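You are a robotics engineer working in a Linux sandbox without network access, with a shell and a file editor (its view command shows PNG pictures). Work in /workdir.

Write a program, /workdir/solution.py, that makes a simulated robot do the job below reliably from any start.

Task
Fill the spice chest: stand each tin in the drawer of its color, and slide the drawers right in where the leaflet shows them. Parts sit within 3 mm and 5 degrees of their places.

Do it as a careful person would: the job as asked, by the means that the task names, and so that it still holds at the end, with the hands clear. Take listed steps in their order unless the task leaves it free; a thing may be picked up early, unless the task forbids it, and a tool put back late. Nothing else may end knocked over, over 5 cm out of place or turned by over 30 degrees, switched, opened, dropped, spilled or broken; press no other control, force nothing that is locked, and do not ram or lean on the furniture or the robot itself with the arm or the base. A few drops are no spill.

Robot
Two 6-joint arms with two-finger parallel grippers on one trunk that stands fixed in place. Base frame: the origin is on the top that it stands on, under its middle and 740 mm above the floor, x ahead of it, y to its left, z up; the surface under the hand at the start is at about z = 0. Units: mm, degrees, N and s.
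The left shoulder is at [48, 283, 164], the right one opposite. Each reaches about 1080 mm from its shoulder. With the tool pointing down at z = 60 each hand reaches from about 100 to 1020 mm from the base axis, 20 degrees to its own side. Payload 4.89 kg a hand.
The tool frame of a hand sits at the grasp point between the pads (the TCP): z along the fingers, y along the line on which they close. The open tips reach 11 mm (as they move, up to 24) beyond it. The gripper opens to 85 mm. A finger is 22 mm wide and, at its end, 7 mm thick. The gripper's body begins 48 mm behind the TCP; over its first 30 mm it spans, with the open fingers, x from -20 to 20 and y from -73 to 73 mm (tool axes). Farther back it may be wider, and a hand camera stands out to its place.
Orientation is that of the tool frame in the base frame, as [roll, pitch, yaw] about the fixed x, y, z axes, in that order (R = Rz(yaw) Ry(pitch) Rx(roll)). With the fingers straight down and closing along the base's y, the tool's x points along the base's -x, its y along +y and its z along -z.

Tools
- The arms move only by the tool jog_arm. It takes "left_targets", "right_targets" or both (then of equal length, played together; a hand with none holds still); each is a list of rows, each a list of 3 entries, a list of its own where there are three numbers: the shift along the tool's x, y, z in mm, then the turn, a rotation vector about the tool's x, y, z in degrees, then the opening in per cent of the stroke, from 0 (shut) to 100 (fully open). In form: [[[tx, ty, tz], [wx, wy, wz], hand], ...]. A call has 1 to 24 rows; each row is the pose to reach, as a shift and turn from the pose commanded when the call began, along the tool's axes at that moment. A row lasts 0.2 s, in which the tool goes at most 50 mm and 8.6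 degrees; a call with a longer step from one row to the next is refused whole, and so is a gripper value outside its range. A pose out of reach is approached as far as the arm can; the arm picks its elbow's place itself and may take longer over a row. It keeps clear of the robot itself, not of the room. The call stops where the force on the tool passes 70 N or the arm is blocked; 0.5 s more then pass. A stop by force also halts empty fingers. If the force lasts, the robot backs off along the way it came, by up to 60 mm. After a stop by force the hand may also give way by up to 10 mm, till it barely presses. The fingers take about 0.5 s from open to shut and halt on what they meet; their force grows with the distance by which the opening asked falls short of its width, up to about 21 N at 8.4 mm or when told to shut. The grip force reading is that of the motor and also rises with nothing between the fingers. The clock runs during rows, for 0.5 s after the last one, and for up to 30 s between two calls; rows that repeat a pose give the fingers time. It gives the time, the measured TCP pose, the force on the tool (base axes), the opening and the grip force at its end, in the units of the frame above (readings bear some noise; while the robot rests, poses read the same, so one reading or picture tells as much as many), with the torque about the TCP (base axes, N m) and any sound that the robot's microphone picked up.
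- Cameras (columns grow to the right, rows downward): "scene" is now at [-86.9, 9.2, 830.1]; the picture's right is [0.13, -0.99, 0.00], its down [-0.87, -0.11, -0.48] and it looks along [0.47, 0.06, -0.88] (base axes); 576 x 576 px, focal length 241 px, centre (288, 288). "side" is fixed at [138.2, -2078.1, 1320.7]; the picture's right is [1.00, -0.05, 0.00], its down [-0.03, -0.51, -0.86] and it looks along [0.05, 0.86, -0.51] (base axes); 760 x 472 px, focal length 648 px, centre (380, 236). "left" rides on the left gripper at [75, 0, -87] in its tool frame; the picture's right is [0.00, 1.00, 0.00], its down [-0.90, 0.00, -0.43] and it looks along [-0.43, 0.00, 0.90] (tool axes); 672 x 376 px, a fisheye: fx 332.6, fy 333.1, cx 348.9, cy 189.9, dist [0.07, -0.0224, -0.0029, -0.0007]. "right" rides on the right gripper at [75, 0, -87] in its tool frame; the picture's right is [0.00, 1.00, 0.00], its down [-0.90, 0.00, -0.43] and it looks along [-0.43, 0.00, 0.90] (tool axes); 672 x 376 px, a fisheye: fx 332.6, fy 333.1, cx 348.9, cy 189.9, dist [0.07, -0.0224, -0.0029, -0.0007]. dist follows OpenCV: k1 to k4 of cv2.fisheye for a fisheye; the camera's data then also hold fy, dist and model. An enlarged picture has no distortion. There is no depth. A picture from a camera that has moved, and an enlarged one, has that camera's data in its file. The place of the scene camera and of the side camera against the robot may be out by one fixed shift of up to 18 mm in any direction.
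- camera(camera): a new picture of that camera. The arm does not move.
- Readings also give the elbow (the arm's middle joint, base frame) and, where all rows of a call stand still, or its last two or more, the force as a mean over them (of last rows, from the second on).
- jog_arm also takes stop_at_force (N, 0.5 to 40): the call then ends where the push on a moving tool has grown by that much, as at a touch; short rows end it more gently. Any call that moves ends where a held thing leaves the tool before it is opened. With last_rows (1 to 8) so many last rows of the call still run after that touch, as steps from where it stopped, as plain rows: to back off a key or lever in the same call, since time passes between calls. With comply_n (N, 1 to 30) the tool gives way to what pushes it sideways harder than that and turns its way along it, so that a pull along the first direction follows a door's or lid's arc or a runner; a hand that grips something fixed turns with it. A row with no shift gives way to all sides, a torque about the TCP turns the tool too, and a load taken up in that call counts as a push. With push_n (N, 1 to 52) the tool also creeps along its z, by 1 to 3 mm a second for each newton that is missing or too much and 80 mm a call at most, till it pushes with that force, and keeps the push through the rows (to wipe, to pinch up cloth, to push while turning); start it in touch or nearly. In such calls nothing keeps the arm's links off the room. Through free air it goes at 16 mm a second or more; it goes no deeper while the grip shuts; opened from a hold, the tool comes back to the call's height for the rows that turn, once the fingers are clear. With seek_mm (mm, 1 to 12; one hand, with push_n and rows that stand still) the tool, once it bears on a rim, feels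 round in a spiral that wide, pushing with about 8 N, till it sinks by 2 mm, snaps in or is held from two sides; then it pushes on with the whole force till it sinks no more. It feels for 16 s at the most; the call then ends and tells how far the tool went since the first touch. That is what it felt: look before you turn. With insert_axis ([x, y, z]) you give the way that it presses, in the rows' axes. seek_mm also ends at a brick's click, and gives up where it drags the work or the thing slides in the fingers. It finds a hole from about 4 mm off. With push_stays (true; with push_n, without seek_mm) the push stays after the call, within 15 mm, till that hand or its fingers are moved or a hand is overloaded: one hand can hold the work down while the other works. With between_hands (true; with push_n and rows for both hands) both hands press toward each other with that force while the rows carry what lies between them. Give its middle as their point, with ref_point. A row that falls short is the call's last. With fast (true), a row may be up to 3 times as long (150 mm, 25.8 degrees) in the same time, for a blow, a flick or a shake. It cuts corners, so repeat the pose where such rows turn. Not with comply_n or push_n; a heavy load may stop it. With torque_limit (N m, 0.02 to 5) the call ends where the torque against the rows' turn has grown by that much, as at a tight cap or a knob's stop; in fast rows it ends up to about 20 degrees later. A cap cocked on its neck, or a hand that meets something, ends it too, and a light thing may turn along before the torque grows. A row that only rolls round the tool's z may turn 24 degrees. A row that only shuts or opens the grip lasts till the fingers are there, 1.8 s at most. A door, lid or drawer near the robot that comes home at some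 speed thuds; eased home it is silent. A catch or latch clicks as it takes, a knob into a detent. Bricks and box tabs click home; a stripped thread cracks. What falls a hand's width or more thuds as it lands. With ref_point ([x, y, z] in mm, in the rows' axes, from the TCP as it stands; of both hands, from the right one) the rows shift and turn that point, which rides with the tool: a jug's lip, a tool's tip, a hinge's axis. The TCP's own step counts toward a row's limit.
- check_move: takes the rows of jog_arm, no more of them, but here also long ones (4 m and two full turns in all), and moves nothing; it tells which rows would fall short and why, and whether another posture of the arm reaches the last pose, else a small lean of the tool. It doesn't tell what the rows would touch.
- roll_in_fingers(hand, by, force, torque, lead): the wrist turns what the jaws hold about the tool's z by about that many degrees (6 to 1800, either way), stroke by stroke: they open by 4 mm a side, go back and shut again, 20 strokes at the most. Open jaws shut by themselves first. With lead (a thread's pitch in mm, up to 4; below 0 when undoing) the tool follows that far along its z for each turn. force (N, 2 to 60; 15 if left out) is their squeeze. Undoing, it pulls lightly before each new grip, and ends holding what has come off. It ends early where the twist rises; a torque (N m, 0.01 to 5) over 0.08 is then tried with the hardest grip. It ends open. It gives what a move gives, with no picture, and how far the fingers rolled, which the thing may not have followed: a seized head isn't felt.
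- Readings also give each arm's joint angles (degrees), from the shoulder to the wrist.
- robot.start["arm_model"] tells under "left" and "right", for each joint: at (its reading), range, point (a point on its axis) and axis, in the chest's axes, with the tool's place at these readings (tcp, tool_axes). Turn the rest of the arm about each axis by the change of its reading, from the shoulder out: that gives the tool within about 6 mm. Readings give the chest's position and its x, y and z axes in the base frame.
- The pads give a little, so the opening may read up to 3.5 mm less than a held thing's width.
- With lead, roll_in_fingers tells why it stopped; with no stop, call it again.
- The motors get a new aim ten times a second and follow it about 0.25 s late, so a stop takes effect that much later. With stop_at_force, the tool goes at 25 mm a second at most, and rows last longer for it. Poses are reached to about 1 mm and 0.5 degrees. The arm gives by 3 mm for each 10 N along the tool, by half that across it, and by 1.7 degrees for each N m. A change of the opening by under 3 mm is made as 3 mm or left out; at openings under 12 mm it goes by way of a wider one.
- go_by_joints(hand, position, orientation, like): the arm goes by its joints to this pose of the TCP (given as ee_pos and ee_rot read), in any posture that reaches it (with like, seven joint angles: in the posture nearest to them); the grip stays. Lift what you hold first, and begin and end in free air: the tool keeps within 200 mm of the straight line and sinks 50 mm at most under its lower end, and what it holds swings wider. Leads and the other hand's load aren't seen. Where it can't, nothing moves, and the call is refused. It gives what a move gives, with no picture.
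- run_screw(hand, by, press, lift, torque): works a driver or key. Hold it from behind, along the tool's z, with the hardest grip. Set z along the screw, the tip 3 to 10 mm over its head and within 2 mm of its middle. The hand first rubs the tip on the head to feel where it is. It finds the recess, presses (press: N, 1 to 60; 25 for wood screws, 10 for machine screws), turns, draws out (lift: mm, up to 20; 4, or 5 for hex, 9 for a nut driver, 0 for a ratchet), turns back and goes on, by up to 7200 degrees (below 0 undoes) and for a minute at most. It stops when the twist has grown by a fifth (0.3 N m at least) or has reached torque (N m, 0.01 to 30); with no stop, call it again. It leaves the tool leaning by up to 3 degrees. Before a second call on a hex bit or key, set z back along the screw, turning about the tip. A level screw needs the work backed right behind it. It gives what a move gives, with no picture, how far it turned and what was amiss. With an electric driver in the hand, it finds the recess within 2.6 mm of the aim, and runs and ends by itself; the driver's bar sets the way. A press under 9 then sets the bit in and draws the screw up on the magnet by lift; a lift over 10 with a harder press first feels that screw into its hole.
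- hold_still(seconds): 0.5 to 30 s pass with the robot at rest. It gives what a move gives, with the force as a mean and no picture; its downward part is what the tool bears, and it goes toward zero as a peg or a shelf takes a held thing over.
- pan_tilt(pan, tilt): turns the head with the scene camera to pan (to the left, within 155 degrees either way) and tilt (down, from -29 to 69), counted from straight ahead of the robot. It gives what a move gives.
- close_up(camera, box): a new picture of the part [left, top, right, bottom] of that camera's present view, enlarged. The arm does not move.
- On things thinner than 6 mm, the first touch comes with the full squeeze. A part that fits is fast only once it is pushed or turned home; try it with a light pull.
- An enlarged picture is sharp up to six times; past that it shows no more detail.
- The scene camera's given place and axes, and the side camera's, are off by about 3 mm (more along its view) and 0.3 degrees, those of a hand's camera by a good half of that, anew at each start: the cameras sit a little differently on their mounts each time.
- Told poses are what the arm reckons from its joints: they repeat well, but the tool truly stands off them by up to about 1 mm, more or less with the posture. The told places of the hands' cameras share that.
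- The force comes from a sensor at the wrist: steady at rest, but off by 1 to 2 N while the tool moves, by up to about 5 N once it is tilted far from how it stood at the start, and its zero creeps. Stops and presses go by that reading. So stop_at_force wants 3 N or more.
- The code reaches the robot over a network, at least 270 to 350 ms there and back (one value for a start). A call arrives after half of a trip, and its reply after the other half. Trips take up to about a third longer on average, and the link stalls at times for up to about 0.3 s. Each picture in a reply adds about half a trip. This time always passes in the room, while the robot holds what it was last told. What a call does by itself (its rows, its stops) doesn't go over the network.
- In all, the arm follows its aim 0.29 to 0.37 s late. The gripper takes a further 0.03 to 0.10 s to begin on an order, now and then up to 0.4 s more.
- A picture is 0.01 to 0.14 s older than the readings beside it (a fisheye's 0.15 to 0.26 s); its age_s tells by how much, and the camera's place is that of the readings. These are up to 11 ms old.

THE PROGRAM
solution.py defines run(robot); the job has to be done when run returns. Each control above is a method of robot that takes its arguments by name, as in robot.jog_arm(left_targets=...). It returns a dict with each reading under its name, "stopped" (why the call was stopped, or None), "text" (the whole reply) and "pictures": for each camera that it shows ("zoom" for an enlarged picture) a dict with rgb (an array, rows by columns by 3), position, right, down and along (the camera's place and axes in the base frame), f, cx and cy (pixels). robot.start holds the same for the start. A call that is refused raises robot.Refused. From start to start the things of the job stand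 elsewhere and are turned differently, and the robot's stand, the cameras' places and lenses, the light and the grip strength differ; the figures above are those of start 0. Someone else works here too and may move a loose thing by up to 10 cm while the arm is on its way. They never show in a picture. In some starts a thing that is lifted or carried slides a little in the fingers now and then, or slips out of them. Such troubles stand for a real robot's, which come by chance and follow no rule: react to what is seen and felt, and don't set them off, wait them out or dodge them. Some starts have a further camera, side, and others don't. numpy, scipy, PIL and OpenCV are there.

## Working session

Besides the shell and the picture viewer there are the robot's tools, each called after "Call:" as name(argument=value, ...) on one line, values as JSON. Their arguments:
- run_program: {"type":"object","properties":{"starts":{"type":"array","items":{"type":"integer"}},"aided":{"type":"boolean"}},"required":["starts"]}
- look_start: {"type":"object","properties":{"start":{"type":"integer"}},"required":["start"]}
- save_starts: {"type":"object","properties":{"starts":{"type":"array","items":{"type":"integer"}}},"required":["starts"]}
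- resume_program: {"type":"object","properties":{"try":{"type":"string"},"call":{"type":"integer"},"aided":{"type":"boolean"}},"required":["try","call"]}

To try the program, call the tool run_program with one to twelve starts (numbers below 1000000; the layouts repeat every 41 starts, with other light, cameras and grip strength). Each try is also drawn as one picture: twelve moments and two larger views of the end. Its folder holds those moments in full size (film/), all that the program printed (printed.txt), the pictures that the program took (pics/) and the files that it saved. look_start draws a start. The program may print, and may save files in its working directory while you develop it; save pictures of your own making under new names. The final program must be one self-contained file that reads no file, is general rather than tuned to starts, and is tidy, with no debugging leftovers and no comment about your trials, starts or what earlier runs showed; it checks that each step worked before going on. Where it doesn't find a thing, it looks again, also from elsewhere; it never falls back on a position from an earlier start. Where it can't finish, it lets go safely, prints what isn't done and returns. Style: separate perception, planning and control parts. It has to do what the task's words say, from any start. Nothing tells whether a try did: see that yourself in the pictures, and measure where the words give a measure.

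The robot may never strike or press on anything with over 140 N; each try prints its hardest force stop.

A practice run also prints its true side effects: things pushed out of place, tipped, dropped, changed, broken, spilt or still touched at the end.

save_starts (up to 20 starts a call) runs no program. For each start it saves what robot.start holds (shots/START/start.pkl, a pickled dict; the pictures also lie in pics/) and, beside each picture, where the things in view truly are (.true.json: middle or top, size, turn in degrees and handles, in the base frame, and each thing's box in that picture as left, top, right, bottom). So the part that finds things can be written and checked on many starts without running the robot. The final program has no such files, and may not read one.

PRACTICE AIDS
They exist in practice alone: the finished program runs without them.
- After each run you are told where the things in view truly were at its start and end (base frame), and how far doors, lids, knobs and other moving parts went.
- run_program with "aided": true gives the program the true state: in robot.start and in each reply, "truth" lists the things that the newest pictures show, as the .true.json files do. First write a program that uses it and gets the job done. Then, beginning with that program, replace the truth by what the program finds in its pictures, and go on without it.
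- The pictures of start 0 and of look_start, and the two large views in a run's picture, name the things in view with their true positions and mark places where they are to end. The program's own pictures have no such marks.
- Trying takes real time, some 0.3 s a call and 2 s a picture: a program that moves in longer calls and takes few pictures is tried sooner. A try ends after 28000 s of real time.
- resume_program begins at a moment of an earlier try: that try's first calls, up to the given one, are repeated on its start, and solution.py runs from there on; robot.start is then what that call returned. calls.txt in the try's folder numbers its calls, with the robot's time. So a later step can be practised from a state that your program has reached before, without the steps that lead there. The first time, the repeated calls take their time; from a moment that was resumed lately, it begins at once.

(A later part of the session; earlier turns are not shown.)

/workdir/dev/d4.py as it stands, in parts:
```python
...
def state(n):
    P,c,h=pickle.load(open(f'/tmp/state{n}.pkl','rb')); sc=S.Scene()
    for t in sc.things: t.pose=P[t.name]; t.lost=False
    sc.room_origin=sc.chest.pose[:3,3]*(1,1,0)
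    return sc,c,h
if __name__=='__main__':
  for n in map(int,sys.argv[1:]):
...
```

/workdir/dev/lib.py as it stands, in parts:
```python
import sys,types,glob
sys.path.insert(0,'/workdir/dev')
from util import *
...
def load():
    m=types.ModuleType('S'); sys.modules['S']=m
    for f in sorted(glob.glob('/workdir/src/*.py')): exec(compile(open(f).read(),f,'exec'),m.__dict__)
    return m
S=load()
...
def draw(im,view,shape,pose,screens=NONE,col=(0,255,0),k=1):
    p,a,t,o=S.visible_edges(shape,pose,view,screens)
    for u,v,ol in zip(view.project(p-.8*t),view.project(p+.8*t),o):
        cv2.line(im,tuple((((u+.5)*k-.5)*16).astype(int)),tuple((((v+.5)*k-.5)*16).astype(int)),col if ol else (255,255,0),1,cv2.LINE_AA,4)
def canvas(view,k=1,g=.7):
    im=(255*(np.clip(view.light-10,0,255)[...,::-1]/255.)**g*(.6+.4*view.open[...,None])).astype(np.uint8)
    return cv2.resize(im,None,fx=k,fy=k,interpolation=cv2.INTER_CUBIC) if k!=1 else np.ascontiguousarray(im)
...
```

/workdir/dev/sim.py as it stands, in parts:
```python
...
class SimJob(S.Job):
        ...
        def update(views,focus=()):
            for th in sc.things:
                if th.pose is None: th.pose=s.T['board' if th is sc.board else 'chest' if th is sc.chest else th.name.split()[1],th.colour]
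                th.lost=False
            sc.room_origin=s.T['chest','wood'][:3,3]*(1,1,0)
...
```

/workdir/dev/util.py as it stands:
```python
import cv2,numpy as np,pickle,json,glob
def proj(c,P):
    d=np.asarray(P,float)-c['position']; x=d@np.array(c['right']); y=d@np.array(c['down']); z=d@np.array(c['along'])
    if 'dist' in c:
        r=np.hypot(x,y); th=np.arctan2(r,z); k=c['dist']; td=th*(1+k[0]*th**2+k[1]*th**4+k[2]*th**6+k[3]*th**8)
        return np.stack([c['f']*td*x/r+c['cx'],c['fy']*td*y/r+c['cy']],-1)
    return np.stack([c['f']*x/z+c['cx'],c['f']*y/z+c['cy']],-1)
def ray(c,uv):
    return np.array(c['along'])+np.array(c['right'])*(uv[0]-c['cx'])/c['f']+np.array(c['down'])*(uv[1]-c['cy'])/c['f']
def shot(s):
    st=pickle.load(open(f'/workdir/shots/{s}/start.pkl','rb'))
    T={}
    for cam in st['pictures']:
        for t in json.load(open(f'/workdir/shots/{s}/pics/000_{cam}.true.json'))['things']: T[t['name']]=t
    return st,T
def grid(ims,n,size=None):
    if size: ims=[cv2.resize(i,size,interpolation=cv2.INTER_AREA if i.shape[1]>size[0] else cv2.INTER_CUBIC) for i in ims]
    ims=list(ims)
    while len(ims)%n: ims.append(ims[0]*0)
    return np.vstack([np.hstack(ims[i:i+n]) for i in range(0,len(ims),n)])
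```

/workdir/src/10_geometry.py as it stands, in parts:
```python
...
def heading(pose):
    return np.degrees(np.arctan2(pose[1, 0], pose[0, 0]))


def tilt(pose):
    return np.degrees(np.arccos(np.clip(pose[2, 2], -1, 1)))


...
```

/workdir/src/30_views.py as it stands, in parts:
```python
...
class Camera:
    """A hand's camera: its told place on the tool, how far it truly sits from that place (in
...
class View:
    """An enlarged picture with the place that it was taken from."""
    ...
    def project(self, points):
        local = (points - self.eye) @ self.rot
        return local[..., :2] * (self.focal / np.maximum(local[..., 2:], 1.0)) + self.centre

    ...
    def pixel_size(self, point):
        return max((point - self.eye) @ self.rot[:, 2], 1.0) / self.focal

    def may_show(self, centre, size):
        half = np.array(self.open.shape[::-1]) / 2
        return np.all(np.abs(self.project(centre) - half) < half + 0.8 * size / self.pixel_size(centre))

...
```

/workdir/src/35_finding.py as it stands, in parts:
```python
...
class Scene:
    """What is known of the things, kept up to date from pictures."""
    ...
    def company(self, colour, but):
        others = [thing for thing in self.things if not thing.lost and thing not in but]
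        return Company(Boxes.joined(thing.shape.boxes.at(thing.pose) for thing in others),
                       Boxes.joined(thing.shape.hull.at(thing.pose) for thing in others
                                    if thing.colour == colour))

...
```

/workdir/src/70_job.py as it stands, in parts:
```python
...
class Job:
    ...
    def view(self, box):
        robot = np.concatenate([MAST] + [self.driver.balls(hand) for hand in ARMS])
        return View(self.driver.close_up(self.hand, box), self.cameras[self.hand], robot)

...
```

Call:
run_program(starts=[19], aided=true)

```text
start 19: the program ran to its end; ended at 730 s after 294 calls; force stops 0; side effects: none; picture: runs/010_start19/film.png
truly, at the start (base frame, mm): red spice drawer middle [225.0, -93.0, 43.0], turned -15.0 degrees; cinnamon tin middle [344.0, 412.0, 36.0], turned -4.0 degrees; yellow spice drawer middle [229.0, 288.0, 43.0], turned -117.0 degrees; ginger tin middle [369.0, -160.0, 36.0], turned -90.0 degrees; blue spice drawer middle [261.0, -206.0, 43.0], turned -87.0 degrees; cloves tin middle [416.0, 300.0, 36.0], turned -115.0 degrees; green spice drawer middle [153.0, 86.0, 35.0], turned -103.0 degrees; nutmeg tin middle [246.0, 409.0, 36.0], turned -66.0 degrees; cream spice drawer middle [158.0, 172.0, 36.0], turned -79.0 degrees; allspice tin middle [400.0, -81.0, 36.0], turned -157.0 degrees; spice chest leaflet middle [650.0, -174.0, 133.0], turned -90.0 degrees; spice chest middle [409.0, 100.0, 107.0], turned -90.0 degrees; birch pastry board middle [349.0, 100.0, 7.0], turned -90.0 degrees
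truly, at the end (base frame, mm): red spice drawer middle [225.0, -93.0, 43.0], turned -15.0 degrees; cinnamon tin middle [228.0, -84.0, 40.0], turned -15.0 degrees; yellow spice drawer middle [129.0, 302.0, 29.0], turned -91.0 degrees; ginger tin middle [135.0, 302.0, 26.0], turned -91.0 degrees; blue spice drawer middle [261.0, -206.0, 43.0], turned -87.0 degrees; cloves tin middle [235.0, -209.0, 93.0], turned -87.0 degrees; green spice drawer middle [392.0, 318.0, 43.0], turned -90.0 degrees; nutmeg tin middle [401.0, 317.0, 40.0], turned -90.0 degrees; cream spice drawer middle [134.0, 176.0, 29.0], turned -90.0 degrees; allspice tin middle [259.0, 78.0, 36.0], turned -150.0 degrees; spice chest middle [409.0, 100.0, 107.0], turned -90.0 degrees; birch pastry board middle [349.0, 100.0, 7.0], turned -90.0 degrees; spice chest leaflet middle [650.0, -174.0, 133.0], turned -90.0 degrees
red: the red tin did not go in
red: no way was found to go on
yellow: the fingers did not close on the yellow tin as they should
yellow: no way was found to go on
blue: the blue tin cannot go where it was meant to
blue: the blue tin cannot go where it was meant to
blue: no way was found to go on
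green: the green drawer cannot go where it was meant to
green: no way was found to go on
cream: the cream drawer cannot go where it was meant to
cream: no way was found to go on
red: no way was found to go on
yellow: the yellow drawer cannot go where it was meant to
The chest was not found.
yellow: no way was found to go on
the arm was stopped on its way: the arm fell short
blue: the blue tin cannot go where it was meant to
blue: no way was found to go on
green: no way was found to go on
cream: the cream tin cannot go where it was meant to
cream: no way was found to go on
Not done: red, yellow, blue, green, cream.
```

```bash
cd /workdir; head -120 runs/010_start19/log.txt | cut -c1-190
```

```text
[1|3]    jog l 9 [250.8, 469.1, 306.1] err [0.8, -1.0, -0.3] 0.1 op 85.1 F [0.0, 0.2, 0.6]  
[2|6]    jog r 10 [229.6, -51.3, 306.4] err [-0.4, -0.3, 0.1] 0.1 op 85.1 F [-0.2, 0.4, 0.8]  
[3|11]    jog l 21 [-0.8, 191.6, 715.3] err [-0.8, 1.6, 0.3] 0.4 op 85.1 F [0.5, 0.4, -0.1]  
[4|13]    jog r 5 [214.4, -179.7, 352.2] err [-0.6, 0.3, 0.2] 0.2 op 85.1 F [0.1, 0.8, 0.0]  
[6|16]    jog r 6 [215.3, -19.9, 351.2] err [0.3, 0.1, -0.8] 0.2 op 85.1 F [0.1, 0.0, 1.3]  
[8|18]    jog r 6 [214.7, 139.8, 352.4] err [-0.3, -0.2, 0.4] 0.1 op 85.1 F [0.0, 0.1, 0.5]  
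[10|21]    jog r 7 [215.5, 329.9, 351.3] err [0.5, -0.1, -0.7] 0.1 op 85.1 F [0.2, -0.2, 0.4]  
[11|21] LOOK #0 18.1s held=None
[11|21]       chest  q-1.00 [411.0, 99.0, 107.0]  err [1.7, -0.8, 0.0] yaw 0.0 tilt 0.0/0
[11|21]       red drawer  q0.86 [225.0, -95.0, 42.0]  err [0.4, -2.1, -0.5] yaw -0.2 tilt 0.0/0
[11|21]       yellow drawer  q0.83 [229.0, 287.0, 43.0]  err [-0.2, -1.2, -0.5] yaw -0.3 tilt 0.0/0
[11|21]       blue drawer  q0.81 [261.0, -208.0, 42.0]  err [0.3, -1.6, -0.5] yaw -0.0 tilt 0.0/0
[11|21]       green drawer  q0.85 [153.0, 84.0, 34.0]  err [0.2, -2.2, -0.8] yaw -0.1 tilt 15.9/15
[11|21]       cream drawer  q0.69 [158.0, 170.0, 35.0]  err [-0.4, -2.0, -1.2] yaw -0.2 tilt 16.6/17
[11|21]       red tin  q0.83 [344.0, 411.0, 36.0]  err [0.3, -0.9, 0.0] yaw 1.6 tilt 0.0/0
[11|21]       yellow tin  q0.87 [371.0, -162.0, 36.0]  err [1.6, -1.6, 0.0] yaw -0.0 tilt 0.0/0
[11|21]       blue tin  q0.82 [416.0, 300.0, 36.0]  err [0.1, -0.4, 0.0] yaw -0.8 tilt 0.0/0
[11|21]       green tin  q0.88 [246.0, 408.0, 36.0]  err [0.1, -1.2, 0.0] yaw 0.9 tilt 0.0/0
[11|21]       cream tin  q0.70 [401.0, -82.0, 36.0]  err [1.2, -1.1, 0.0] yaw -1.5 tilt 0.0/0
[11|21] MOVE red tin right -> red drawer w38.0 c1 lean 0
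[12|42]    jog r 2 [215.8, 329.8, 351.5] err [0.3, -0.1, 0.2] 0.1 op 56.1 F [0.1, -0.3, 0.4]  
[13|46]    jog r 14 [344.6, 411.0, 130.9] err [0.3, -0.1, -0.2] 0.3 op 56.1 F [-0.2, 0.3, 0.5]  
[14|46] LOOK #1 0.1s held=None
[14|46]       red tin  q0.88 [345.0, 412.0, 36.0] d [0.9, 0.8, -0.0] 1.3 err [1.2, -0.1, 0.0] yaw 0.3 tilt 0.0/0
[15|48]    jog r 2 [344.8, 412.0, 121.4] err [-0.4, 0.1, 0.3] 0.2 op 56.1 F [0.1, 0.8, 0.5]  
[16|52]    jog r 17 [345.3, 411.6, 61.0] err [0.1, -0.3, -0.1] 0.2 op 56.1 F [-0.5, 0.3, 0.7] {'stop_at_force': 6} 
[17|54]    jog r 2 [345.3, 411.5, 61.4] err [0.0, -0.1, 0.4] 0.0 op 38.1 F [-0.1, 0.5, 1.8]  
[18|56]    jog r 6 [345.4, 411.5, 137.0] err [0.2, -0.4, -0.1] 0.3 op 38.1 F [0.4, 1.0, -0.1]  
[19|61]    jog r 18 [236.1, -51.5, 157.1] err [-1.0, 0.6, 1.0] 0.2 op 38.1 F [-0.1, 0.7, 0.0]  
[20|61] LOOK #2 0.2s held=red tin
[20|61]       red drawer  q0.90 [226.0, -94.0, 43.0] d [0.2, 1.1, 0.0] 0.0 err [0.6, -1.0, -0.5] yaw -0.2 tilt 0.0/0
[20|61]       red tin  q0.91 [237.0, -51.0, 131.0] d [0.4, 1.0, -1.0] 0.0 err [1.0, 0.3, -1.2] yaw -0.0 tilt 0.4/0
[20|61]       cream tin  q0.73 [400.0, -81.0, 36.0] d [-1.4, 0.9, 0.4] 8.1 err [-0.2, -0.1, 0.4] yaw -1.2 tilt 8.1/0
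[21|63]    jog r 4 [227.5, -85.4, 128.6] err [-0.2, 0.3, -0.3] 0.1 op 38.1 F [-0.6, 0.7, 0.1]  
[22|66]    jog r 9 [227.4, -85.9, 93.9] err [-0.3, -0.2, -0.0] 0.2 op 38.1 F [-0.4, 1.4, 0.1] {'stop_at_force': 6} 
[23|66] LOOK #3 0.1s held=red tin
[23|66]       red tin  q0.88 [228.0, -87.0, 70.0] d [-0.5, -1.4, 2.4] 6.6 err [0.1, -1.5, 1.4] yaw 0.1 tilt 6.9/0
[24|68]    jog r 3 [227.2, -87.1, 91.6] err [0.2, -0.3, 0.2] 0.4 op 38.1 F [-0.2, 0.2, 0.7]  
[25|72]    jog r 14 [227.5, -86.1, 68.3] err [0.5, 0.7, 5.2] 0.2 op 38.1 F [-0.4, 0.5, 2.3] {'stop_at_force': 5} STOP stopped in row 13 (right hand): the force on the tool changed by as much
[26|75]    jog r 11 [227.6, -86.0, 128.4] err [-0.1, -0.3, -0.5] 0.0 op 38.1 F [0.1, 0.4, -0.5]  
[26|75] PRINT red: the red tin did not go in
[26|75] MOVE red tin right -> red drawer w38.0 c0.0 lean 7
[27|77]    jog r 4 [236.2, -53.4, 158.6] err [-0.0, -0.1, -0.1] 0.3 op 38.1 F [-0.1, 0.5, -0.6]  
[28|77] LOOK #4 0.2s held=red tin
[28|77]       red drawer  q0.89 [226.0, -94.0, 43.0] d [0.1, 0.2, -0.0] 0.1 err [0.6, -0.8, -0.5] yaw -0.2 tilt 0.0/0
[28|77]       red tin  q0.94 [238.0, -50.0, 133.0] d [0.6, 1.6, -2.2] 6.5 err [0.3, 0.1, -0.2] yaw -0.0 tilt 6.9/7
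[29|79]    jog r 4 [227.6, -85.6, 129.7] err [-0.2, -0.1, 0.8] 0.4 op 38.1 F [0.1, 0.7, 0.7]  
[30|82]    jog r 9 [227.8, -85.5, 93.4] err [-0.0, 0.0, -0.5] 0.4 op 38.1 F [0.2, 0.4, 0.4] {'stop_at_force': 6} 
[31|82] LOOK #5 0.1s held=red tin
[31|82]       red tin  q0.86 [229.0, -85.0, 68.0] d [0.1, -0.4, 0.5] 0.0 err [0.6, -0.2, 0.2] yaw 0.3 tilt 1.7/1
[32|84]    jog r 1 [227.7, -85.9, 93.2] err [0.1, -0.1, -0.2] 0.2 op 38.1 F [-0.4, 0.6, 0.6]  
[33|87]    jog r 14 [227.8, -85.5, 66.2] err [0.2, 0.3, 1.1] 0.1 op 38.1 F [-0.1, 0.7, 1.7] {'stop_at_force': 5} 
[34|89]    jog r 2 [227.9, -85.7, 65.1] err [0.1, -0.2, -1.1] 0.0 op 56.1 F [0.2, 0.6, 1.4]  
[35|91]    jog r 5 [227.5, -88.0, 135.8] err [-0.4, -0.1, 0.7] 0.0 op 56.1 F [-0.1, 1.1, 0.5]  
[36|91] LOOK #6 0.1s held=None
[36|91]       red drawer  q0.86 [225.0, -94.0, 43.0] d [-0.3, 0.0, -0.0] 0.3 err [0.4, -0.8, -0.5] yaw -0.5 tilt 0.0/0
[36|91]       red tin  q0.76 [224.0, -98.0, 61.0] d [-4.1, -13.6, 20.3] 13.9 err [-3.7, -13.8, 21.0] yaw 1.8 tilt 13.8/0
[36|91] MOVE red tin right -> red drawer w38.0 c1 lean 0
[37|93]    jog r 4 [234.0, -76.8, 152.5] err [0.1, 0.4, -0.8] 0.4 op 56.1 F [0.1, 0.7, 0.9]  
[38|93] LOOK #7 1.5s held=None
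[38|93]       red tin  q0.83 [225.0, -93.0, 69.0] d [0.5, 4.4, 8.0] 21.1 err [-3.2, -9.4, 29.0] yaw -0.6 tilt 12.4/0
[38|93] PRINT red: no way was found to go on
[38|93] MOVE yellow tin right -> yellow drawer w38.0 c1 lean 0
[39|103]    jog r 13 [369.9, -162.0, 131.2] err [-0.7, -0.4, 0.1] 0.4 op 56.1 F [-0.6, 0.9, 0.8]  
[40|103] LOOK #8 0.1s held=None
[40|103]       yellow tin  q0.90 [369.0, -161.0, 36.0] d [-2.0, 0.7, -0.0] 0.1 err [-0.4, -0.9, -0.0] yaw 0.1 tilt 0.0/0
[40|103]       cream tin  q0.78 [400.0, -82.0, 36.0] d [-0.3, -0.6, -0.4] 8.3 err [-0.5, -0.7, -0.0] yaw 0.8 tilt 0.0/0
[41|105]    jog r 2 [368.8, -161.6, 121.0] err [0.2, -0.7, -0.1] 0.2 op 56.1 F [-0.3, 0.9, 1.4]  
[42|110]    jog r 17 [368.8, -160.7, 61.1] err [0.2, 0.2, -0.0] 0.2 op 56.1 F [-0.1, 1.4, 0.9] {'stop_at_force': 6} 
[43|112]    jog r 2 [368.9, -160.5, 61.4] err [0.1, 0.2, 0.3] 0.1 op 38.1 F [-0.3, 0.5, 0.2]  
[44|114]    jog r 6 [368.1, -161.0, 136.7] err [-0.5, -0.1, -0.4] 0.2 op 38.1 F [0.0, 0.7, -0.3]  
[45|119]    jog r 21 [270.3, 267.5, 155.3] err [1.9, 1.1, -0.8] 0.4 op 38.1 F [0.4, 0.3, 0.2]  
[46|119] LOOK #9 0.1s held=yellow tin
[46|119]       yellow drawer  q0.90 [228.0, 287.0, 43.0] d [-0.4, 0.7, 0.0] 0.1 err [-0.6, -0.5, -0.5] yaw -0.2 tilt 0.0/0
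[46|119]       yellow tin  q0.92 [270.0, 267.0, 130.0] d [0.3, -0.6, -0.1] 1.6 err [0.4, -0.3, -0.2] yaw 0.3 tilt 1.4/0
[47|122]    jog r 4 [236.2, 283.7, 127.5] err [0.3, -0.2, -0.5] 0.2 op 38.1 F [-0.1, 0.2, 0.5]  
[48|124]    jog r 9 [236.3, 283.8, 92.9] err [0.4, -0.1, -0.1] 0.2 op 38.1 F [-0.6, 0.5, 0.0] {'stop_at_force': 6} 
[49|124] LOOK #10 0.1s held=yellow tin
[49|124]       yellow tin  q0.86 [237.0, 284.0, 68.0] d [-0.4, 0.6, 0.3] 0.6 err [-0.5, -0.2, 0.9] yaw 0.2 tilt 1.2/1
[50|126]    jog r 1 [236.3, 283.8, 92.8] err [0.2, 0.3, 0.0] 0.3 op 38.1 F [-0.2, 0.2, 0.3]  
[51|130]    jog r 14 [235.4, 283.5, 66.5] err [-0.7, 0.0, 2.0] 0.2 op 38.1 F [0.2, 0.7, 2.9] {'stop_at_force': 5} 
[52|131]    jog r 2 [235.3, 283.5, 64.4] err [-0.1, 0.0, -2.1] 0.0 op 56.1 F [-0.6, 0.7, 0.9]  
[53|133]    jog r 5 [232.3, 284.1, 134.9] err [-0.3, -0.5, 0.6] 0.0 op 56.1 F [0.0, 1.0, 0.5]  
[54|133] LOOK #11 2.5s held=None
[54|133]       chest  q-1.00 [412.0, 98.0, 107.0] d [1.2, -3.4, 0.0] 0.4 err [3.4, -1.6, 0.0] yaw 0.6 tilt 0.0/0
[54|133]       yellow drawer  q0.92 [229.0, 288.0, 43.0] d [0.4, 0.2, -0.0] 0.2 err [-0.2, -0.4, -0.5] yaw -0.1 tilt 0.0/0
[54|133]       yellow tin  q0.74 [225.0, 290.0, 59.0] d [-11.7, 6.8, 17.9] 10.7 err [-11.4, 6.9, 19.5] yaw 0.3 tilt 10.6/0
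[54|133]       green tin  q0.78 [249.0, 414.0, 33.0] d [1.9, 5.1, -2.7] 20.5 err [3.1, 4.9, -2.7] yaw -1.3 tilt 20.4/0
[54|133] MOVE yellow tin right -> yellow drawer w38.0 c1 lean 0
[55|138]    jog r 4 [240.5, 281.2, 152.7] err [0.9, 0.1, -0.2] 0.2 op 56.1 F [-1.1, 0.9, 0.7]  
[56|138] LOOK #12 4.7s held=None
[56|138]       cream drawer LOST q0.47 [158.0, 170.0, 35.0]  err [0.6, -2.0, -1.2] yaw -0.2 tilt 16.6/17
[56|138]       yellow tin  q0.89 [227.0, 289.0, 66.0] d [2.8, -1.3, 6.6] 14.2 err [-8.7, 5.6, 26.0] yaw 0.7 tilt 3.7/0
[56|138] MOVE yellow tin right -> yellow drawer w38.0 c1 lean 0
[57|145]    jog r 4 [221.3, 290.4, 160.9] err [-0.3, -0.4, -0.0] 0.2 op 56.1 F [0.0, 1.1, 0.3]  
[58|145] LOOK #13 4.6s held=None
[58|145]       cream drawer  q0.51 [210.0, 349.0, 49.0] d [52.0, 179.3, 14.7] 125.9 err [52.6, 177.3, 13.5] yaw 80.9 tilt 80.8/17
[58|145]       yellow tin  q0.77 [221.0, 291.0, 65.0] d [-6.3, 2.7, -1.1] 7.2 err [-14.9, 8.2, 24.9] yaw 0.7 tilt 3.6/0
[58|145] MOVE yellow tin right -> [153.0, 196.0, 0.0] w38.0 c0 lean 0
[59|156]    jog r 3 [226.2, 289.5, 151.7] err [0.2, 0.7, -0.1] 0.2 op 56.1 F [0.1, 0.1, 0.7]  
[60|156] LOOK #14 3.3s held=None
[60|156]       cream drawer LOST q0.41 [210.0, 349.0, 49.0]  err [52.6, 177.3, 13.5] yaw 80.9 tilt 80.8/17
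[60|156]       yellow tin  q0.74 [223.0, 292.0, 66.0] d [2.0, 0.6, 1.1] 3.6 err [-12.9, 8.8, 26.0] yaw 1.4 tilt 3.9/0
[61|161]    jog r 2 [223.7, 286.4, 143.2] err [0.1, -0.1, 0.3] 0.2 op 56.1 F [0.0, 1.2, 0.9]  
[62|165]    jog r 17 [223.1, 290.8, 82.4] err [-0.1, 0.2, -0.6] 0.3 op 56.1 F [-0.7, 0.7, 0.7] {'stop_at_force': 6} 
[63|167]    jog r 2 [223.3, 291.2, 85.9] err [0.2, 0.4, 3.5] 0.2 op 0.0 F [-0.5, 2.1, 6.3]  
[64|169]    jog r 2 [223.2, 291.1, 86.0] err [-0.1, -0.1, 0.1] 0.0 op 56.1 F [0.0, 1.5, 0.8]  
[65|171]    jog r 5 [223.9, 285.5, 153.0] err [0.5, -0.6, -2.8] 0.0 op 56.1 F [0.2, 0.9, 0.4]  
[65|171] PRINT yellow: the fingers did not close on the yellow tin as they should
[65|171] MOVE yellow tin right -> [153.0, 196.0, 0.0] w38.0 c0 lean 0
[66|176]    jog r 1 [222.9, 285.6, 152.4] err [-0.8, -0.3, -0.5] 0.3 op 56.1 F [-0.4, 0.8, 0.5]  
[67|176] LOOK #15 3.7s held=None
[67|176]       cream drawer LOST q-1.00 [210.0, 349.0, 49.0]  err [52.6, 177.3, 13.5] yaw 80.9 tilt 80.8/17
[67|176]       yellow tin  q0.76 [244.0, 299.0, 40.0] d [20.7, 7.5, -25.9] 180.0 err [-1.3, -1.7, 0.0] yaw 2.0 tilt 0.0/0
[67|176] MOVE cream drawer left -> [92.0, 216.0, 0.0] w6.8 c16 lean 30
[68|189]    jog r 20 [1.9, -190.3, 715.2] err [1.9, -0.3, 0.2] 0.4 op 56.1 F [-0.3, 0.8, 0.8]  
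[69|193]    jog l 12 [214.9, 97.4, 352.3] err [-0.1, -0.3, 0.3] 0.1 op 85.1 F [0.9, 0.1, 1.0]  
[70|193] LOOK #16 0.6s held=None
[70|193]       yellow drawer  q0.86 [236.0, 300.0, 48.0] d [7.7, 12.0, 5.3] 2.6 err [0.5, -4.3, 4.8] yaw 0.7 tilt 2.6/0
[70|193]       cream drawer  q0.82 [158.0, 168.0, 42.0] d [-51.9, -180.8, -7.2] 126.7 err [0.8, -3.5, 6.3] yaw -0.8 tilt 15.2/17
```

View /workdir/runs/010_start19/film.png

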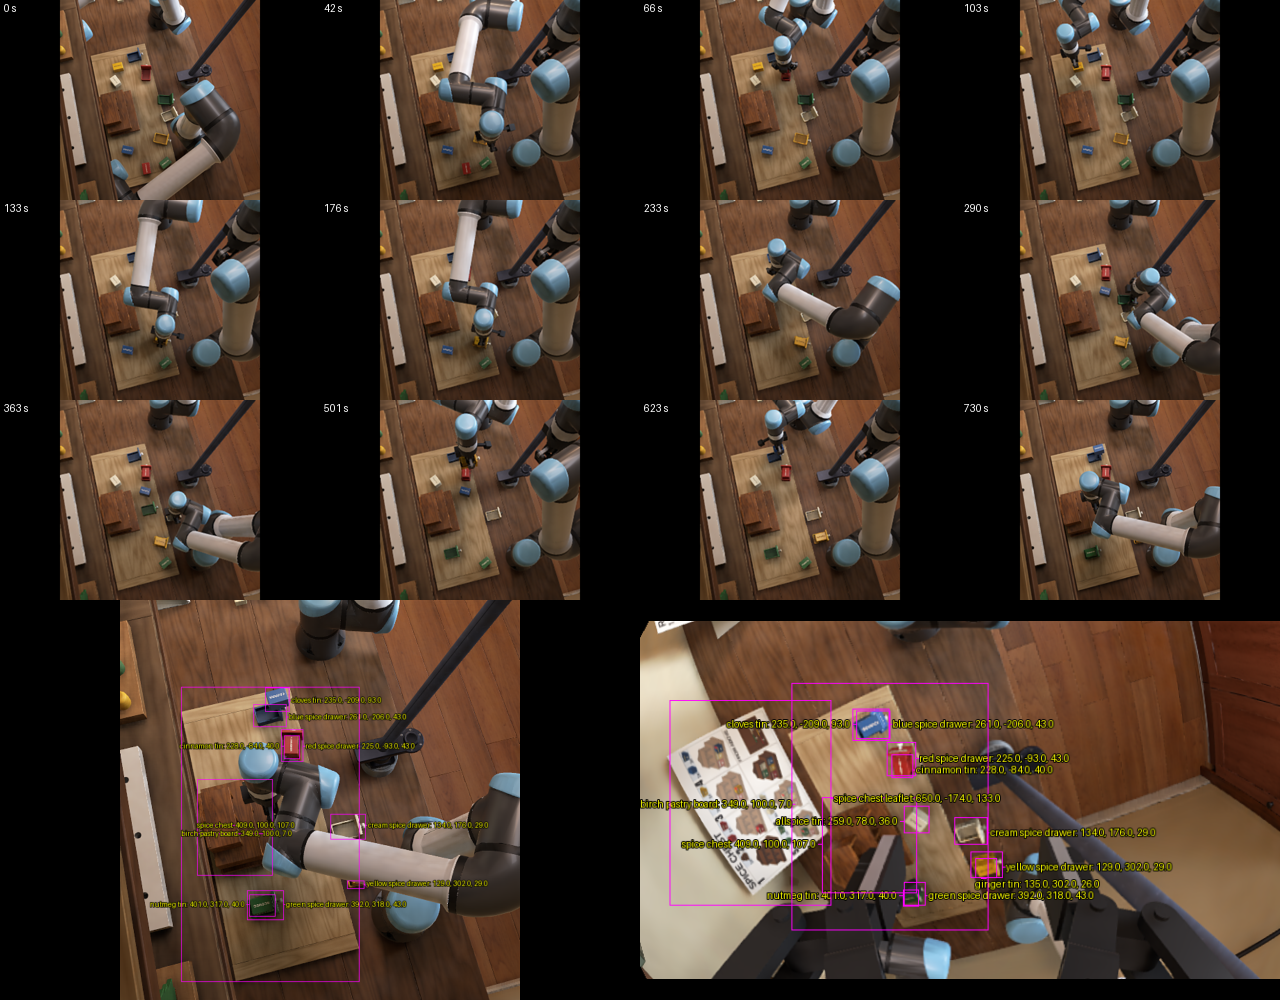

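```bash
cd /workdir; cat > dev/rep.py <<'E'
"replay of recorded scene updates"
import sys; sys.path.insert(0,'/workdir/dev')
from lib import *
import functools,time
@functools.cache
def rundir(r): return sorted(glob.glob(f'/workdir/runs/{r}*'))[0] if r[0]!='/' else r
@functools.cache
def recs(r): return pickle.load(open(rundir(r)+'/updates.pkl','rb'))
@functools.cache
def zooms(r): return sorted(glob.glob(rundir(r)+'/pics/*_zoom.png'),key=lambda p:int(p.split('/')[-1].split('_')[0]))
def scene_of(state,rec):
    sc=S.Scene(); sc.by={t.name:t for t in sc.things}
    for n,(p,l) in state.items(): sc.by[n].pose,sc.by[n].lost=p,l
    sc.held=sc.by.get(rec['held']); sc.room_origin=rec['origin']; return sc
def get(r,i):
    rec=recs(r)[i]; cam=S.Camera(*rec['cam'])
    V=[S.View(dict(v['pic'],rgb=cv2.imread(zooms(r)[v['k']])[...,::-1]),cam,v['balls'].astype(float)) for v in rec['views']]
    sc=scene_of(rec['before'],rec); return V,sc,[sc.by[n] for n in rec['focus']],rec
def overlay(view,sc,things=None,k=1):
    im=canvas(view,k)
    for t in things or sc.things[1:]:
        if t.pose is not None and not t.lost and view.may_show(t.middle,t.shape.size): draw(im,view,t.shape,t.pose,sc.company(t.colour,[t]).screens,k=k)
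    return im
def crop(view,im,pt,mm,size=440):
    k=im.shape[1]/view.open.shape[1]; c=(view.project(pt)+.5)*k; r=int(mm/view.pixel_size(pt)*k)
    return cv2.resize(cv2.getRectSubPix(im,(2*r,2*r),tuple(map(float,c))),(size,size),interpolation=cv2.INTER_AREA)
def err(t,rec):
    x=rec['truth'].get(t.name)
    if not x or t.pose is None: return None
    return np.array([*(t.middle-x['centre']),(S.heading(t.pose)-x['yaw'])%180-90,S.tilt(t.pose)-x['tilt']])
if __name__=='__main__':
    r=sys.argv[1]; ims=[]
    for a in sys.argv[2:]:
        V,sc,f,rec=get(r,int(a.rstrip('brn')))
        if a[-1]=='r': sc.update(V,f)
        elif a[-1]!='b': sc=scene_of(rec['after'],rec)
        for v in V:
            im=canvas(v) if a[-1]=='n' else overlay(v,sc); cv2.putText(im,a,(5,20),0,.6,(255,255,255)); ims.append(cv2.copyMakeBorder(im,0,672-im.shape[0],0,672-im.shape[1],0))
    cv2.imwrite('/tmp/o.png',grid(ims,2 if len(ims)<5 else 3,None if len(ims)<5 else (500,500)))
E
python3 dev/rep.py 010 6b 6 3 2
```

```text
(no output)
```

View /tmp/o.png

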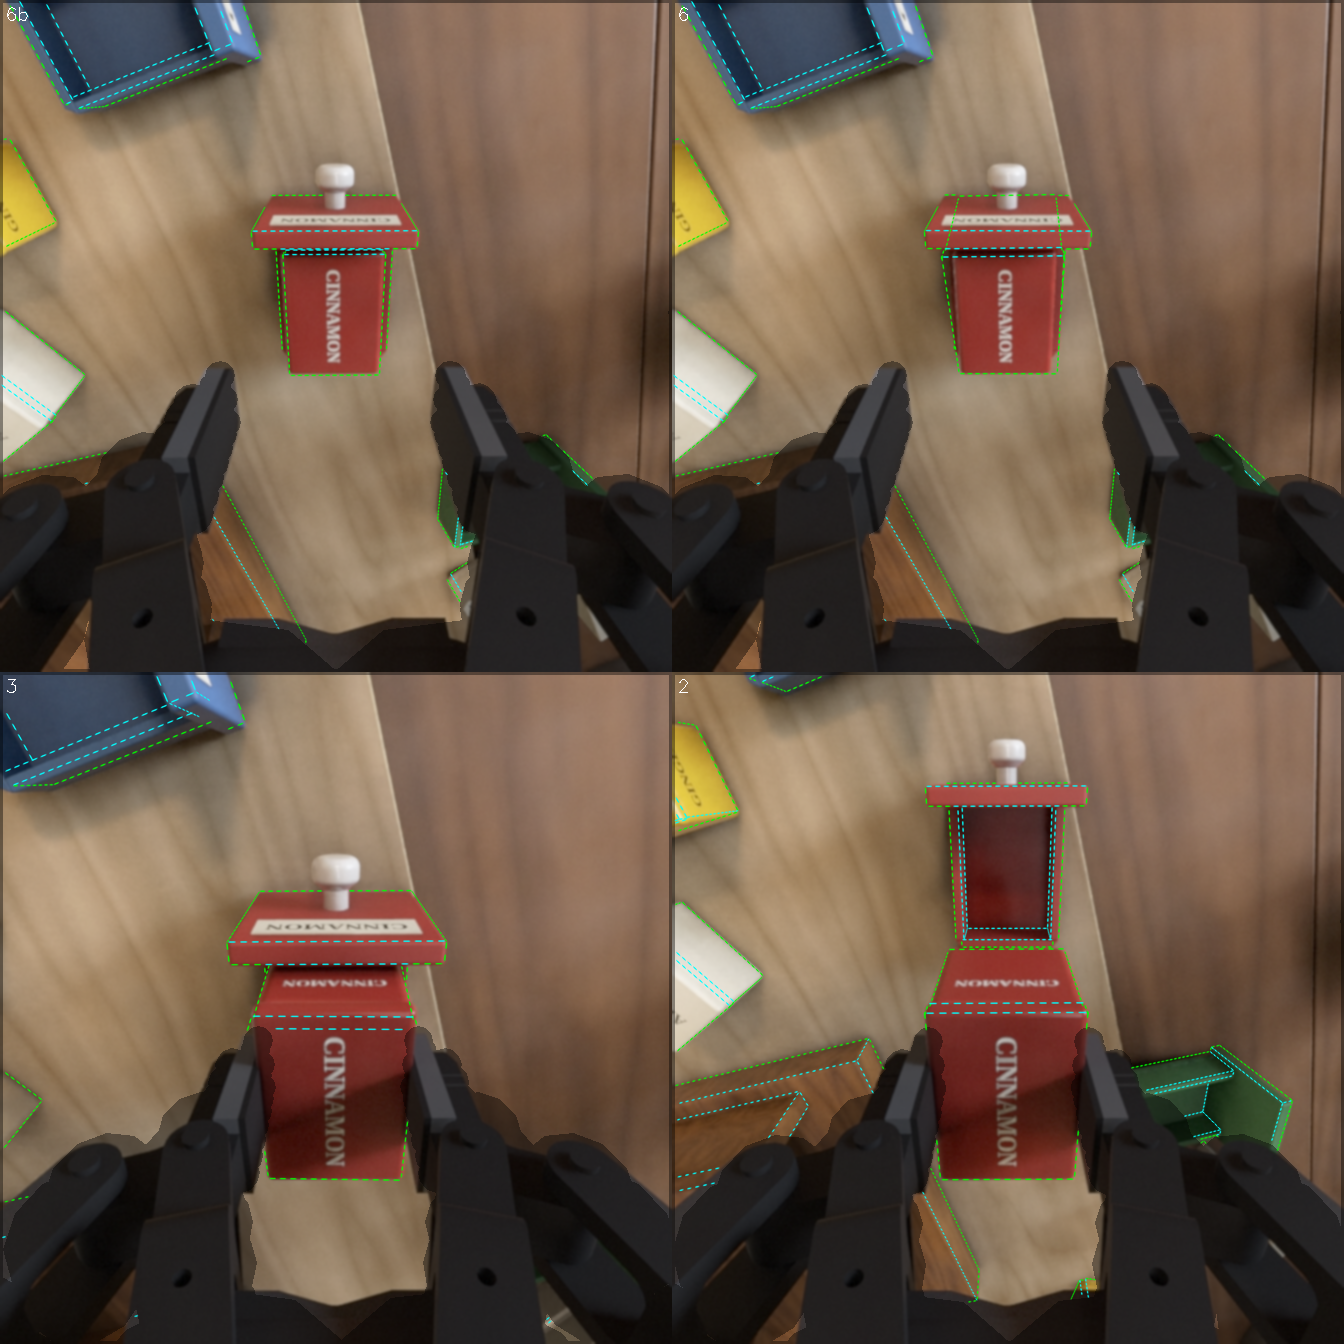

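```bash
cd /workdir; grep -v jog runs/010_start19/log.txt | sed -n '68,190p' | cut -c1-150 | sed 's/^\[[0-9]*|[0-9]*\] *//'; python3 dev/rep.py 010 12b 13 11b 11
```

```text
LOOK #16 0.6s held=None
yellow drawer  q0.86 [236.0, 300.0, 48.0] d [7.7, 12.0, 5.3] 2.6 err [0.5, -4.3, 4.8] yaw 0.7 tilt 2.6/0
cream drawer  q0.82 [158.0, 168.0, 42.0] d [-51.9, -180.8, -7.2] 126.7 err [0.8, -3.5, 6.3] yaw -0.8 tilt 15.2/17
red tin  q0.71 [217.0, -97.0, 58.0] d [-8.0, -3.6, -10.6] 33.5 err [-11.1, -13.0, 18.4] yaw -0.9 tilt 30.5/0
yellow tin  q0.95 [247.0, 300.0, 37.0] d [3.4, 0.9, -3.3] 4.3 err [2.1, -0.8, -3.2] yaw 0.1 tilt 3.9/0
blue tin  q0.73 [416.0, 297.0, 36.0] d [0.4, -2.2, -0.0] 4.0 err [0.5, -2.6, 0.0] yaw -4.8 tilt 0.0/0
green tin  q0.83 [248.0, 406.0, 36.0] d [-1.1, -7.7, 2.7] 20.5 err [2.0, -2.7, -0.0] yaw 1.1 tilt 0.0/0
cream tin  q0.72 [402.0, -84.0, 36.0] d [2.1, -2.6, 0.1] 2.8 err [1.6, -3.4, 0.0] yaw -2.0 tilt 0.0/0
MOVE yellow drawer left -> [253.0, 117.0, 14.0] w57.0 c14 lean 15
LOOK #17 0.2s held=None
yellow drawer  q0.75 [239.0, 303.0, 42.0] d [2.5, 3.5, -6.1] 5.9 err [3.0, -0.9, -1.3] yaw 0.2 tilt 4.6/0
yellow tin  q0.79 [244.0, 301.0, 40.0] d [-3.4, 0.8, 3.5] 3.9 err [-1.3, 0.0, 0.3] yaw -0.3 tilt 0.0/0
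PRINT yellow: no way was found to go on
MOVE blue tin left -> blue drawer w38.0 c1 lean 0
LOOK #18 1.4s held=None
blue tin  q0.76 [416.0, 301.0, 36.0] d [-0.2, 3.4, -0.0] 4.7 err [0.3, 0.8, -0.0] yaw -0.2 tilt 0.0/0
LOOK #19 1.3s held=blue tin
blue drawer  q0.84 [260.0, -206.0, 43.0] d [0.3, 2.4, 0.1] 0.4 err [-0.5, 0.2, -0.5] yaw -0.1 tilt 0.0/0
red tin LOST q0.46 [217.0, -97.0, 58.0]  err [-11.1, -13.0, 18.4] yaw -0.9 tilt 30.5/0
blue tin  q0.82 [234.0, -209.0, 129.0] d [-0.4, -0.0, -1.0] 0.0 err [0.1, 0.1, -1.0] yaw -0.5 tilt 0.5/1
LOOK #20 1.4s held=blue tin
red tin LOST q-1.00 [217.0, -97.0, 58.0]  err [-11.1, -13.0, 18.4] yaw -0.9 tilt 30.5/0
blue tin  q0.77 [271.0, -205.0, 76.0] d [1.1, -0.1, 7.8] 24.6 err [0.8, -0.1, 7.1] yaw 0.3 tilt 24.5/0
PRINT blue: the blue tin cannot go where it was meant to
MOVE blue tin left -> [255.0, 17.0, 14.0] w38.0 c0.0 lean 25
LOOK #21 1.1s held=blue tin
red tin LOST q-1.00 [217.0, -97.0, 58.0]  err [-11.1, -13.0, 18.4] yaw -0.9 tilt 30.5/0
blue tin  q0.86 [251.0, 19.0, 106.0] d [-3.4, 2.0, -5.8] 24.0 err [0.1, -0.0, -0.0] yaw -0.3 tilt 23.7/24
LOOK #22 0.1s held=blue tin
red tin LOST q-1.00 [217.0, -97.0, 58.0]  err [-11.1, -13.0, 18.4] yaw -0.9 tilt 30.5/0
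blue tin  q0.79 [255.0, 18.0, 47.0] d [0.1, 0.5, -0.1] 1.3 err [-0.5, 0.6, -0.2] yaw -0.7 tilt 0.4/0
PRINT blue: the blue tin cannot go where it was meant to
PRINT blue: no way was found to go on
MOVE green drawer left -> [233.0, 117.0, 14.0] w49.8 c0 lean 0
LOOK #23 1.0s held=None
green drawer  q0.89 [153.0, 85.0, 35.0] d [-0.9, 0.6, -1.0] 0.5 err [-0.3, -0.7, 0.2] yaw -0.6 tilt 15.7/15
cream drawer  q0.81 [158.0, 171.0, 36.0] d [-0.2, 2.6, -6.4] 9.1 err [0.6, -0.9, -0.2] yaw -0.7 tilt 16.9/17
red tin LOST q-1.00 [217.0, -97.0, 58.0]  err [-11.1, -13.0, 18.4] yaw -0.9 tilt 30.5/0
cream tin  q0.67 [404.0, -87.0, 36.0] d [2.8, -2.5, 0.0] 2.2 err [4.4, -5.9, 0.0] yaw -4.3 tilt 0.0/0
LOOK #24 0.3s held=green drawer
green drawer  q0.95 [255.0, 116.0, 118.0] d [0.8, -0.1, -0.2] 0.8 err [0.1, 0.4, 0.4] yaw -0.6 tilt 0.6/1
red tin LOST q-1.00 [217.0, -97.0, 58.0]  err [-11.1, -13.0, 18.4] yaw -0.9 tilt 30.5/0
blue tin  q0.77 [261.0, 6.0, 31.0] d [4.6, -9.8, -5.5] 23.4 err [5.0, -11.4, -5.5] yaw 6.4 tilt 23.1/0
LOOK #25 0.1s held=green drawer
green drawer  q0.94 [254.0, 117.0, 54.0] d [-0.0, 0.0, -0.0] 1.1 err [-0.0, 0.1, 0.2] yaw -0.1 tilt 0.8/0
red tin LOST q-1.00 [217.0, -97.0, 58.0]  err [-11.1, -13.0, 18.4] yaw -0.9 tilt 30.5/0
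PRINT green: the green drawer cannot go where it was meant to
PRINT green: no way was found to go on
MOVE cream drawer left -> [112.0, 176.0, 0.0] w49.8 c0 lean 0
LOOK #26 0.1s held=None
cream drawer  q0.78 [157.0, 171.0, 36.0] d [-0.7, 0.2, 0.1] 0.4 err [-0.2, -0.7, -0.0] yaw -0.7 tilt 17.0/17
red tin LOST q-1.00 [217.0, -97.0, 58.0]  err [-11.1, -13.0, 18.4] yaw -0.9 tilt 30.5/0
MOVE cream drawer left -> [112.0, 176.0, 0.0] w49.8 c5 lean 0
LOOK #27 0.1s held=None
cream drawer  q0.78 [157.0, 171.0, 36.0] d [0.3, 0.1, 0.1] 0.1 err [0.1, -0.6, 0.0] yaw -0.6 tilt 17.0/17
red tin LOST q-1.00 [217.0, -97.0, 58.0]  err [-11.1, -13.0, 18.4] yaw -0.9 tilt 30.5/0
LOOK #28 0.4s held=cream drawer
cream drawer  q0.70 [134.0, 175.0, 105.0] d [-0.6, 0.1, 0.2] 0.5 err [-0.2, 0.2, -0.0] yaw -0.7 tilt 0.6/1
red tin LOST q-1.00 [217.0, -97.0, 58.0]  err [-11.1, -13.0, 18.4] yaw -0.9 tilt 30.5/0
LOOK #29 0.2s held=cream drawer
cream drawer  q0.70 [134.0, 176.0, 40.0] d [-0.0, 0.0, -0.0] 0.6 err [-0.1, 0.0, 0.1] yaw -0.8 tilt 0.5/0
red tin LOST q-1.00 [217.0, -97.0, 58.0]  err [-11.1, -13.0, 18.4] yaw -0.9 tilt 30.5/0
PRINT cream: the cream drawer cannot go where it was meant to
PRINT cream: no way was found to go on
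LOOK #30 0.2s held=None
red tin LOST q-1.00 [217.0, -97.0, 58.0]  err [-11.1, -13.0, 18.4] yaw -0.9 tilt 30.5/0
blue tin  q0.72 [257.0, 18.0, 37.0] d [-3.6, 11.9, 6.3] 23.8 err [1.4, 0.6, 0.8] yaw 1.5 tilt 7.0/0
cream tin  q0.78 [400.0, -83.0, 36.0] d [-4.1, 3.9, -0.0] 4.2 err [0.4, -2.0, 0.0] yaw -0.1 tilt 0.0/0
LOOK #31 3.6s held=None
red tin LOST q-1.00 [217.0, -97.0, 58.0]  err [-11.1, -13.0, 18.4] yaw -0.9 tilt 30.5/0
blue tin  q0.86 [257.0, 16.0, 36.0] d [-0.9, -1.5, -0.8] 7.2 err [0.5, -0.9, -0.0] yaw -0.0 tilt 0.0/0
LOOK #32 6.4s held=None
yellow drawer  q0.81 [237.0, 303.0, 41.0] d [-1.7, 0.1, -1.1] 4.3 err [1.3, -0.8, -2.4] yaw 0.3 tilt 0.3/0
red tin  q0.73 [226.0, -84.0, 41.0] d [8.9, 13.1, -17.8] 33.0 err [-2.3, 0.2, 0.6] yaw 1.0 tilt 13.9/0
yellow tin  q0.81 [246.0, 300.0, 38.0] d [2.7, -0.8, -2.1] 0.2 err [1.4, -0.7, -1.8] yaw -0.1 tilt 0.0/0
MOVE green drawer left -> [371.0, 318.0, 14.0] w49.8 c0 lean 0
LOOK #33 0.2s held=None
green drawer  q0.91 [254.0, 117.0, 43.0] d [0.0, 1.4, 0.0] 1.5 err [0.4, -0.1, -0.5] yaw -0.0 tilt 0.9/0
blue tin  q0.73 [258.0, 10.0, 31.0] d [2.1, -5.0, -4.6] 16.4 err [2.2, -6.8, -4.6] yaw -1.3 tilt 16.2/0
LOOK #34 0.1s held=green drawer
green drawer  q0.94 [392.0, 318.0, 117.0] d [-0.7, 0.0, -0.3] 0.3 err [0.4, 0.0, 0.0] yaw -0.1 tilt 0.3/1
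LOOK #35 0.1s held=green drawer
green drawer  q0.94 [392.0, 318.0, 54.0] d [0.0, -0.0, 0.0] 0.0 err [0.2, 0.2, 0.3] yaw -0.7 tilt 0.7/1
LOOK #36 0.1s held=None
green drawer  q0.91 [393.0, 318.0, 42.0] d [-0.1, -0.1, -0.5] 0.0 err [0.5, -0.0, -0.5] yaw -0.3 tilt 0.8/0
MOVE red tin left -> red drawer w38.0 c9 lean 0
LOOK #37 0.6s held=None
red tin  q0.87 [229.0, -85.0, 40.0] d [3.3, -1.6, -0.5] 14.0 err [1.1, -1.4, 0.1] yaw -0.1 tilt 0.0/0
blue tin  q0.72 [257.0, 17.0, 36.0] d [-1.1, 6.4, 4.5] 16.2 err [1.1, -0.4, -0.0] yaw -2.0 tilt 0.0/0
MOVE red drawer left -> chest w49.8 c0 lean 0
LOOK #38 0.1s held=None
chest  q-1.00 [419.0, 100.0, 107.0] d [6.6, 1.9, 0.0] 0.6 err [10.1, 0.4, 0.0] yaw -0.1 tilt 0.0/0
LOOK #39 0.2s held=None
red drawer  q0.89 [225.0, -93.0, 42.0] d [-0.1, 0.4, -0.1] 0.3 err [0.4, -0.2, -0.5] yaw -0.9 tilt 0.0/0
red tin  q0.83 [227.0, -89.0, 48.0] d [-2.5, -4.1, 7.8] 9.5 err [-1.4, -5.5, 7.8] yaw -1.0 tilt 9.5/0
MOVE red tin left -> red drawer w38.0 c1 lean 0
LOOK #40 0.1s held=None
red tin  q0.72 [225.0, -93.0, 63.0] d [-1.4, -3.4, 15.1] 11.0 err [-2.8, -8.9, 22.9] yaw -0.6 tilt 2.0/0
MOVE red tin left -> red drawer w38.0 c1 lean 0
LOOK #41 0.1s held=None
chest  q-1.00 [413.0, 101.0, 107.0] d [-6.5, 0.9, 0.0] 0.4 err [3.5, 1.3, 0.0] yaw -0.4 tilt 0.0/0
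red tin  q0.73 [223.0, -98.0, 64.0] d [-2.3, -5.6, 1.1] 11.9 err [-5.1, -14.5, 24.0] yaw -0.4 tilt 10.3/0
MOVE red tin left -> red drawer w38.0 c1 lean 0
LOOK #42 0.1s held=None
red tin  q0.88 [226.0, -94.0, 68.0] d [2.9, 4.1, 3.9] 17.5 err [-2.3, -10.4, 28.0] yaw -0.6 tilt 7.7/0
PRINT red: no way was found to go on
MOVE yellow drawer right -> chest w49.8 c5 lean 0
LOOK #43 0.5s held=None
chest LOST q-1.00 [413.0, 101.0, 107.0]  err [3.5, 1.3, 0.0] yaw -0.4 tilt 0.0/0
LOOK #44 0.0s held=None
chest LOST q-1.00 [413.0, 101.0, 107.0]  err [3.5, 1.3, 0.0] yaw -0.4 tilt 0.0/0
yellow drawer  q-1.00 [237.0, 303.0, 41.0]  err [1.3, -0.8, -2.4] yaw 0.3 tilt 0.3/0
yellow tin  q-1.00 [246.0, 300.0, 38.0]  err [1.4, -0.7, -1.8] yaw -0.1 tilt 0.0/0
PRINT yellow: the yellow drawer cannot go where it was meant to
LOOK #45 0.0s held=yellow drawer
chest LOST q-1.00 [413.0, 101.0, 107.0]  err [3.5, 1.3, 0.0] yaw -0.4 tilt 0.0/0
LOOK #46 4.2s held=yellow drawer
chest LOST q-1.00 [413.0, 101.0, 107.0]  err [3.5, 1.3, 0.0] yaw -0.4 tilt 0.0/0
LOOK #47 3.3s held=yellow drawer
chest LOST q-1.00 [413.0, 101.0, 107.0]  err [3.5, 1.3, 0.0] yaw -0.4 tilt 0.0/0
LOOK #48 2.4s held=yellow drawer
chest LOST q-1.00 [413.0, 101.0, 107.0]  err [3.5, 1.3, 0.0] yaw -0.4 tilt 0.0/0
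LOOK #49 1.5s held=yellow drawer
```

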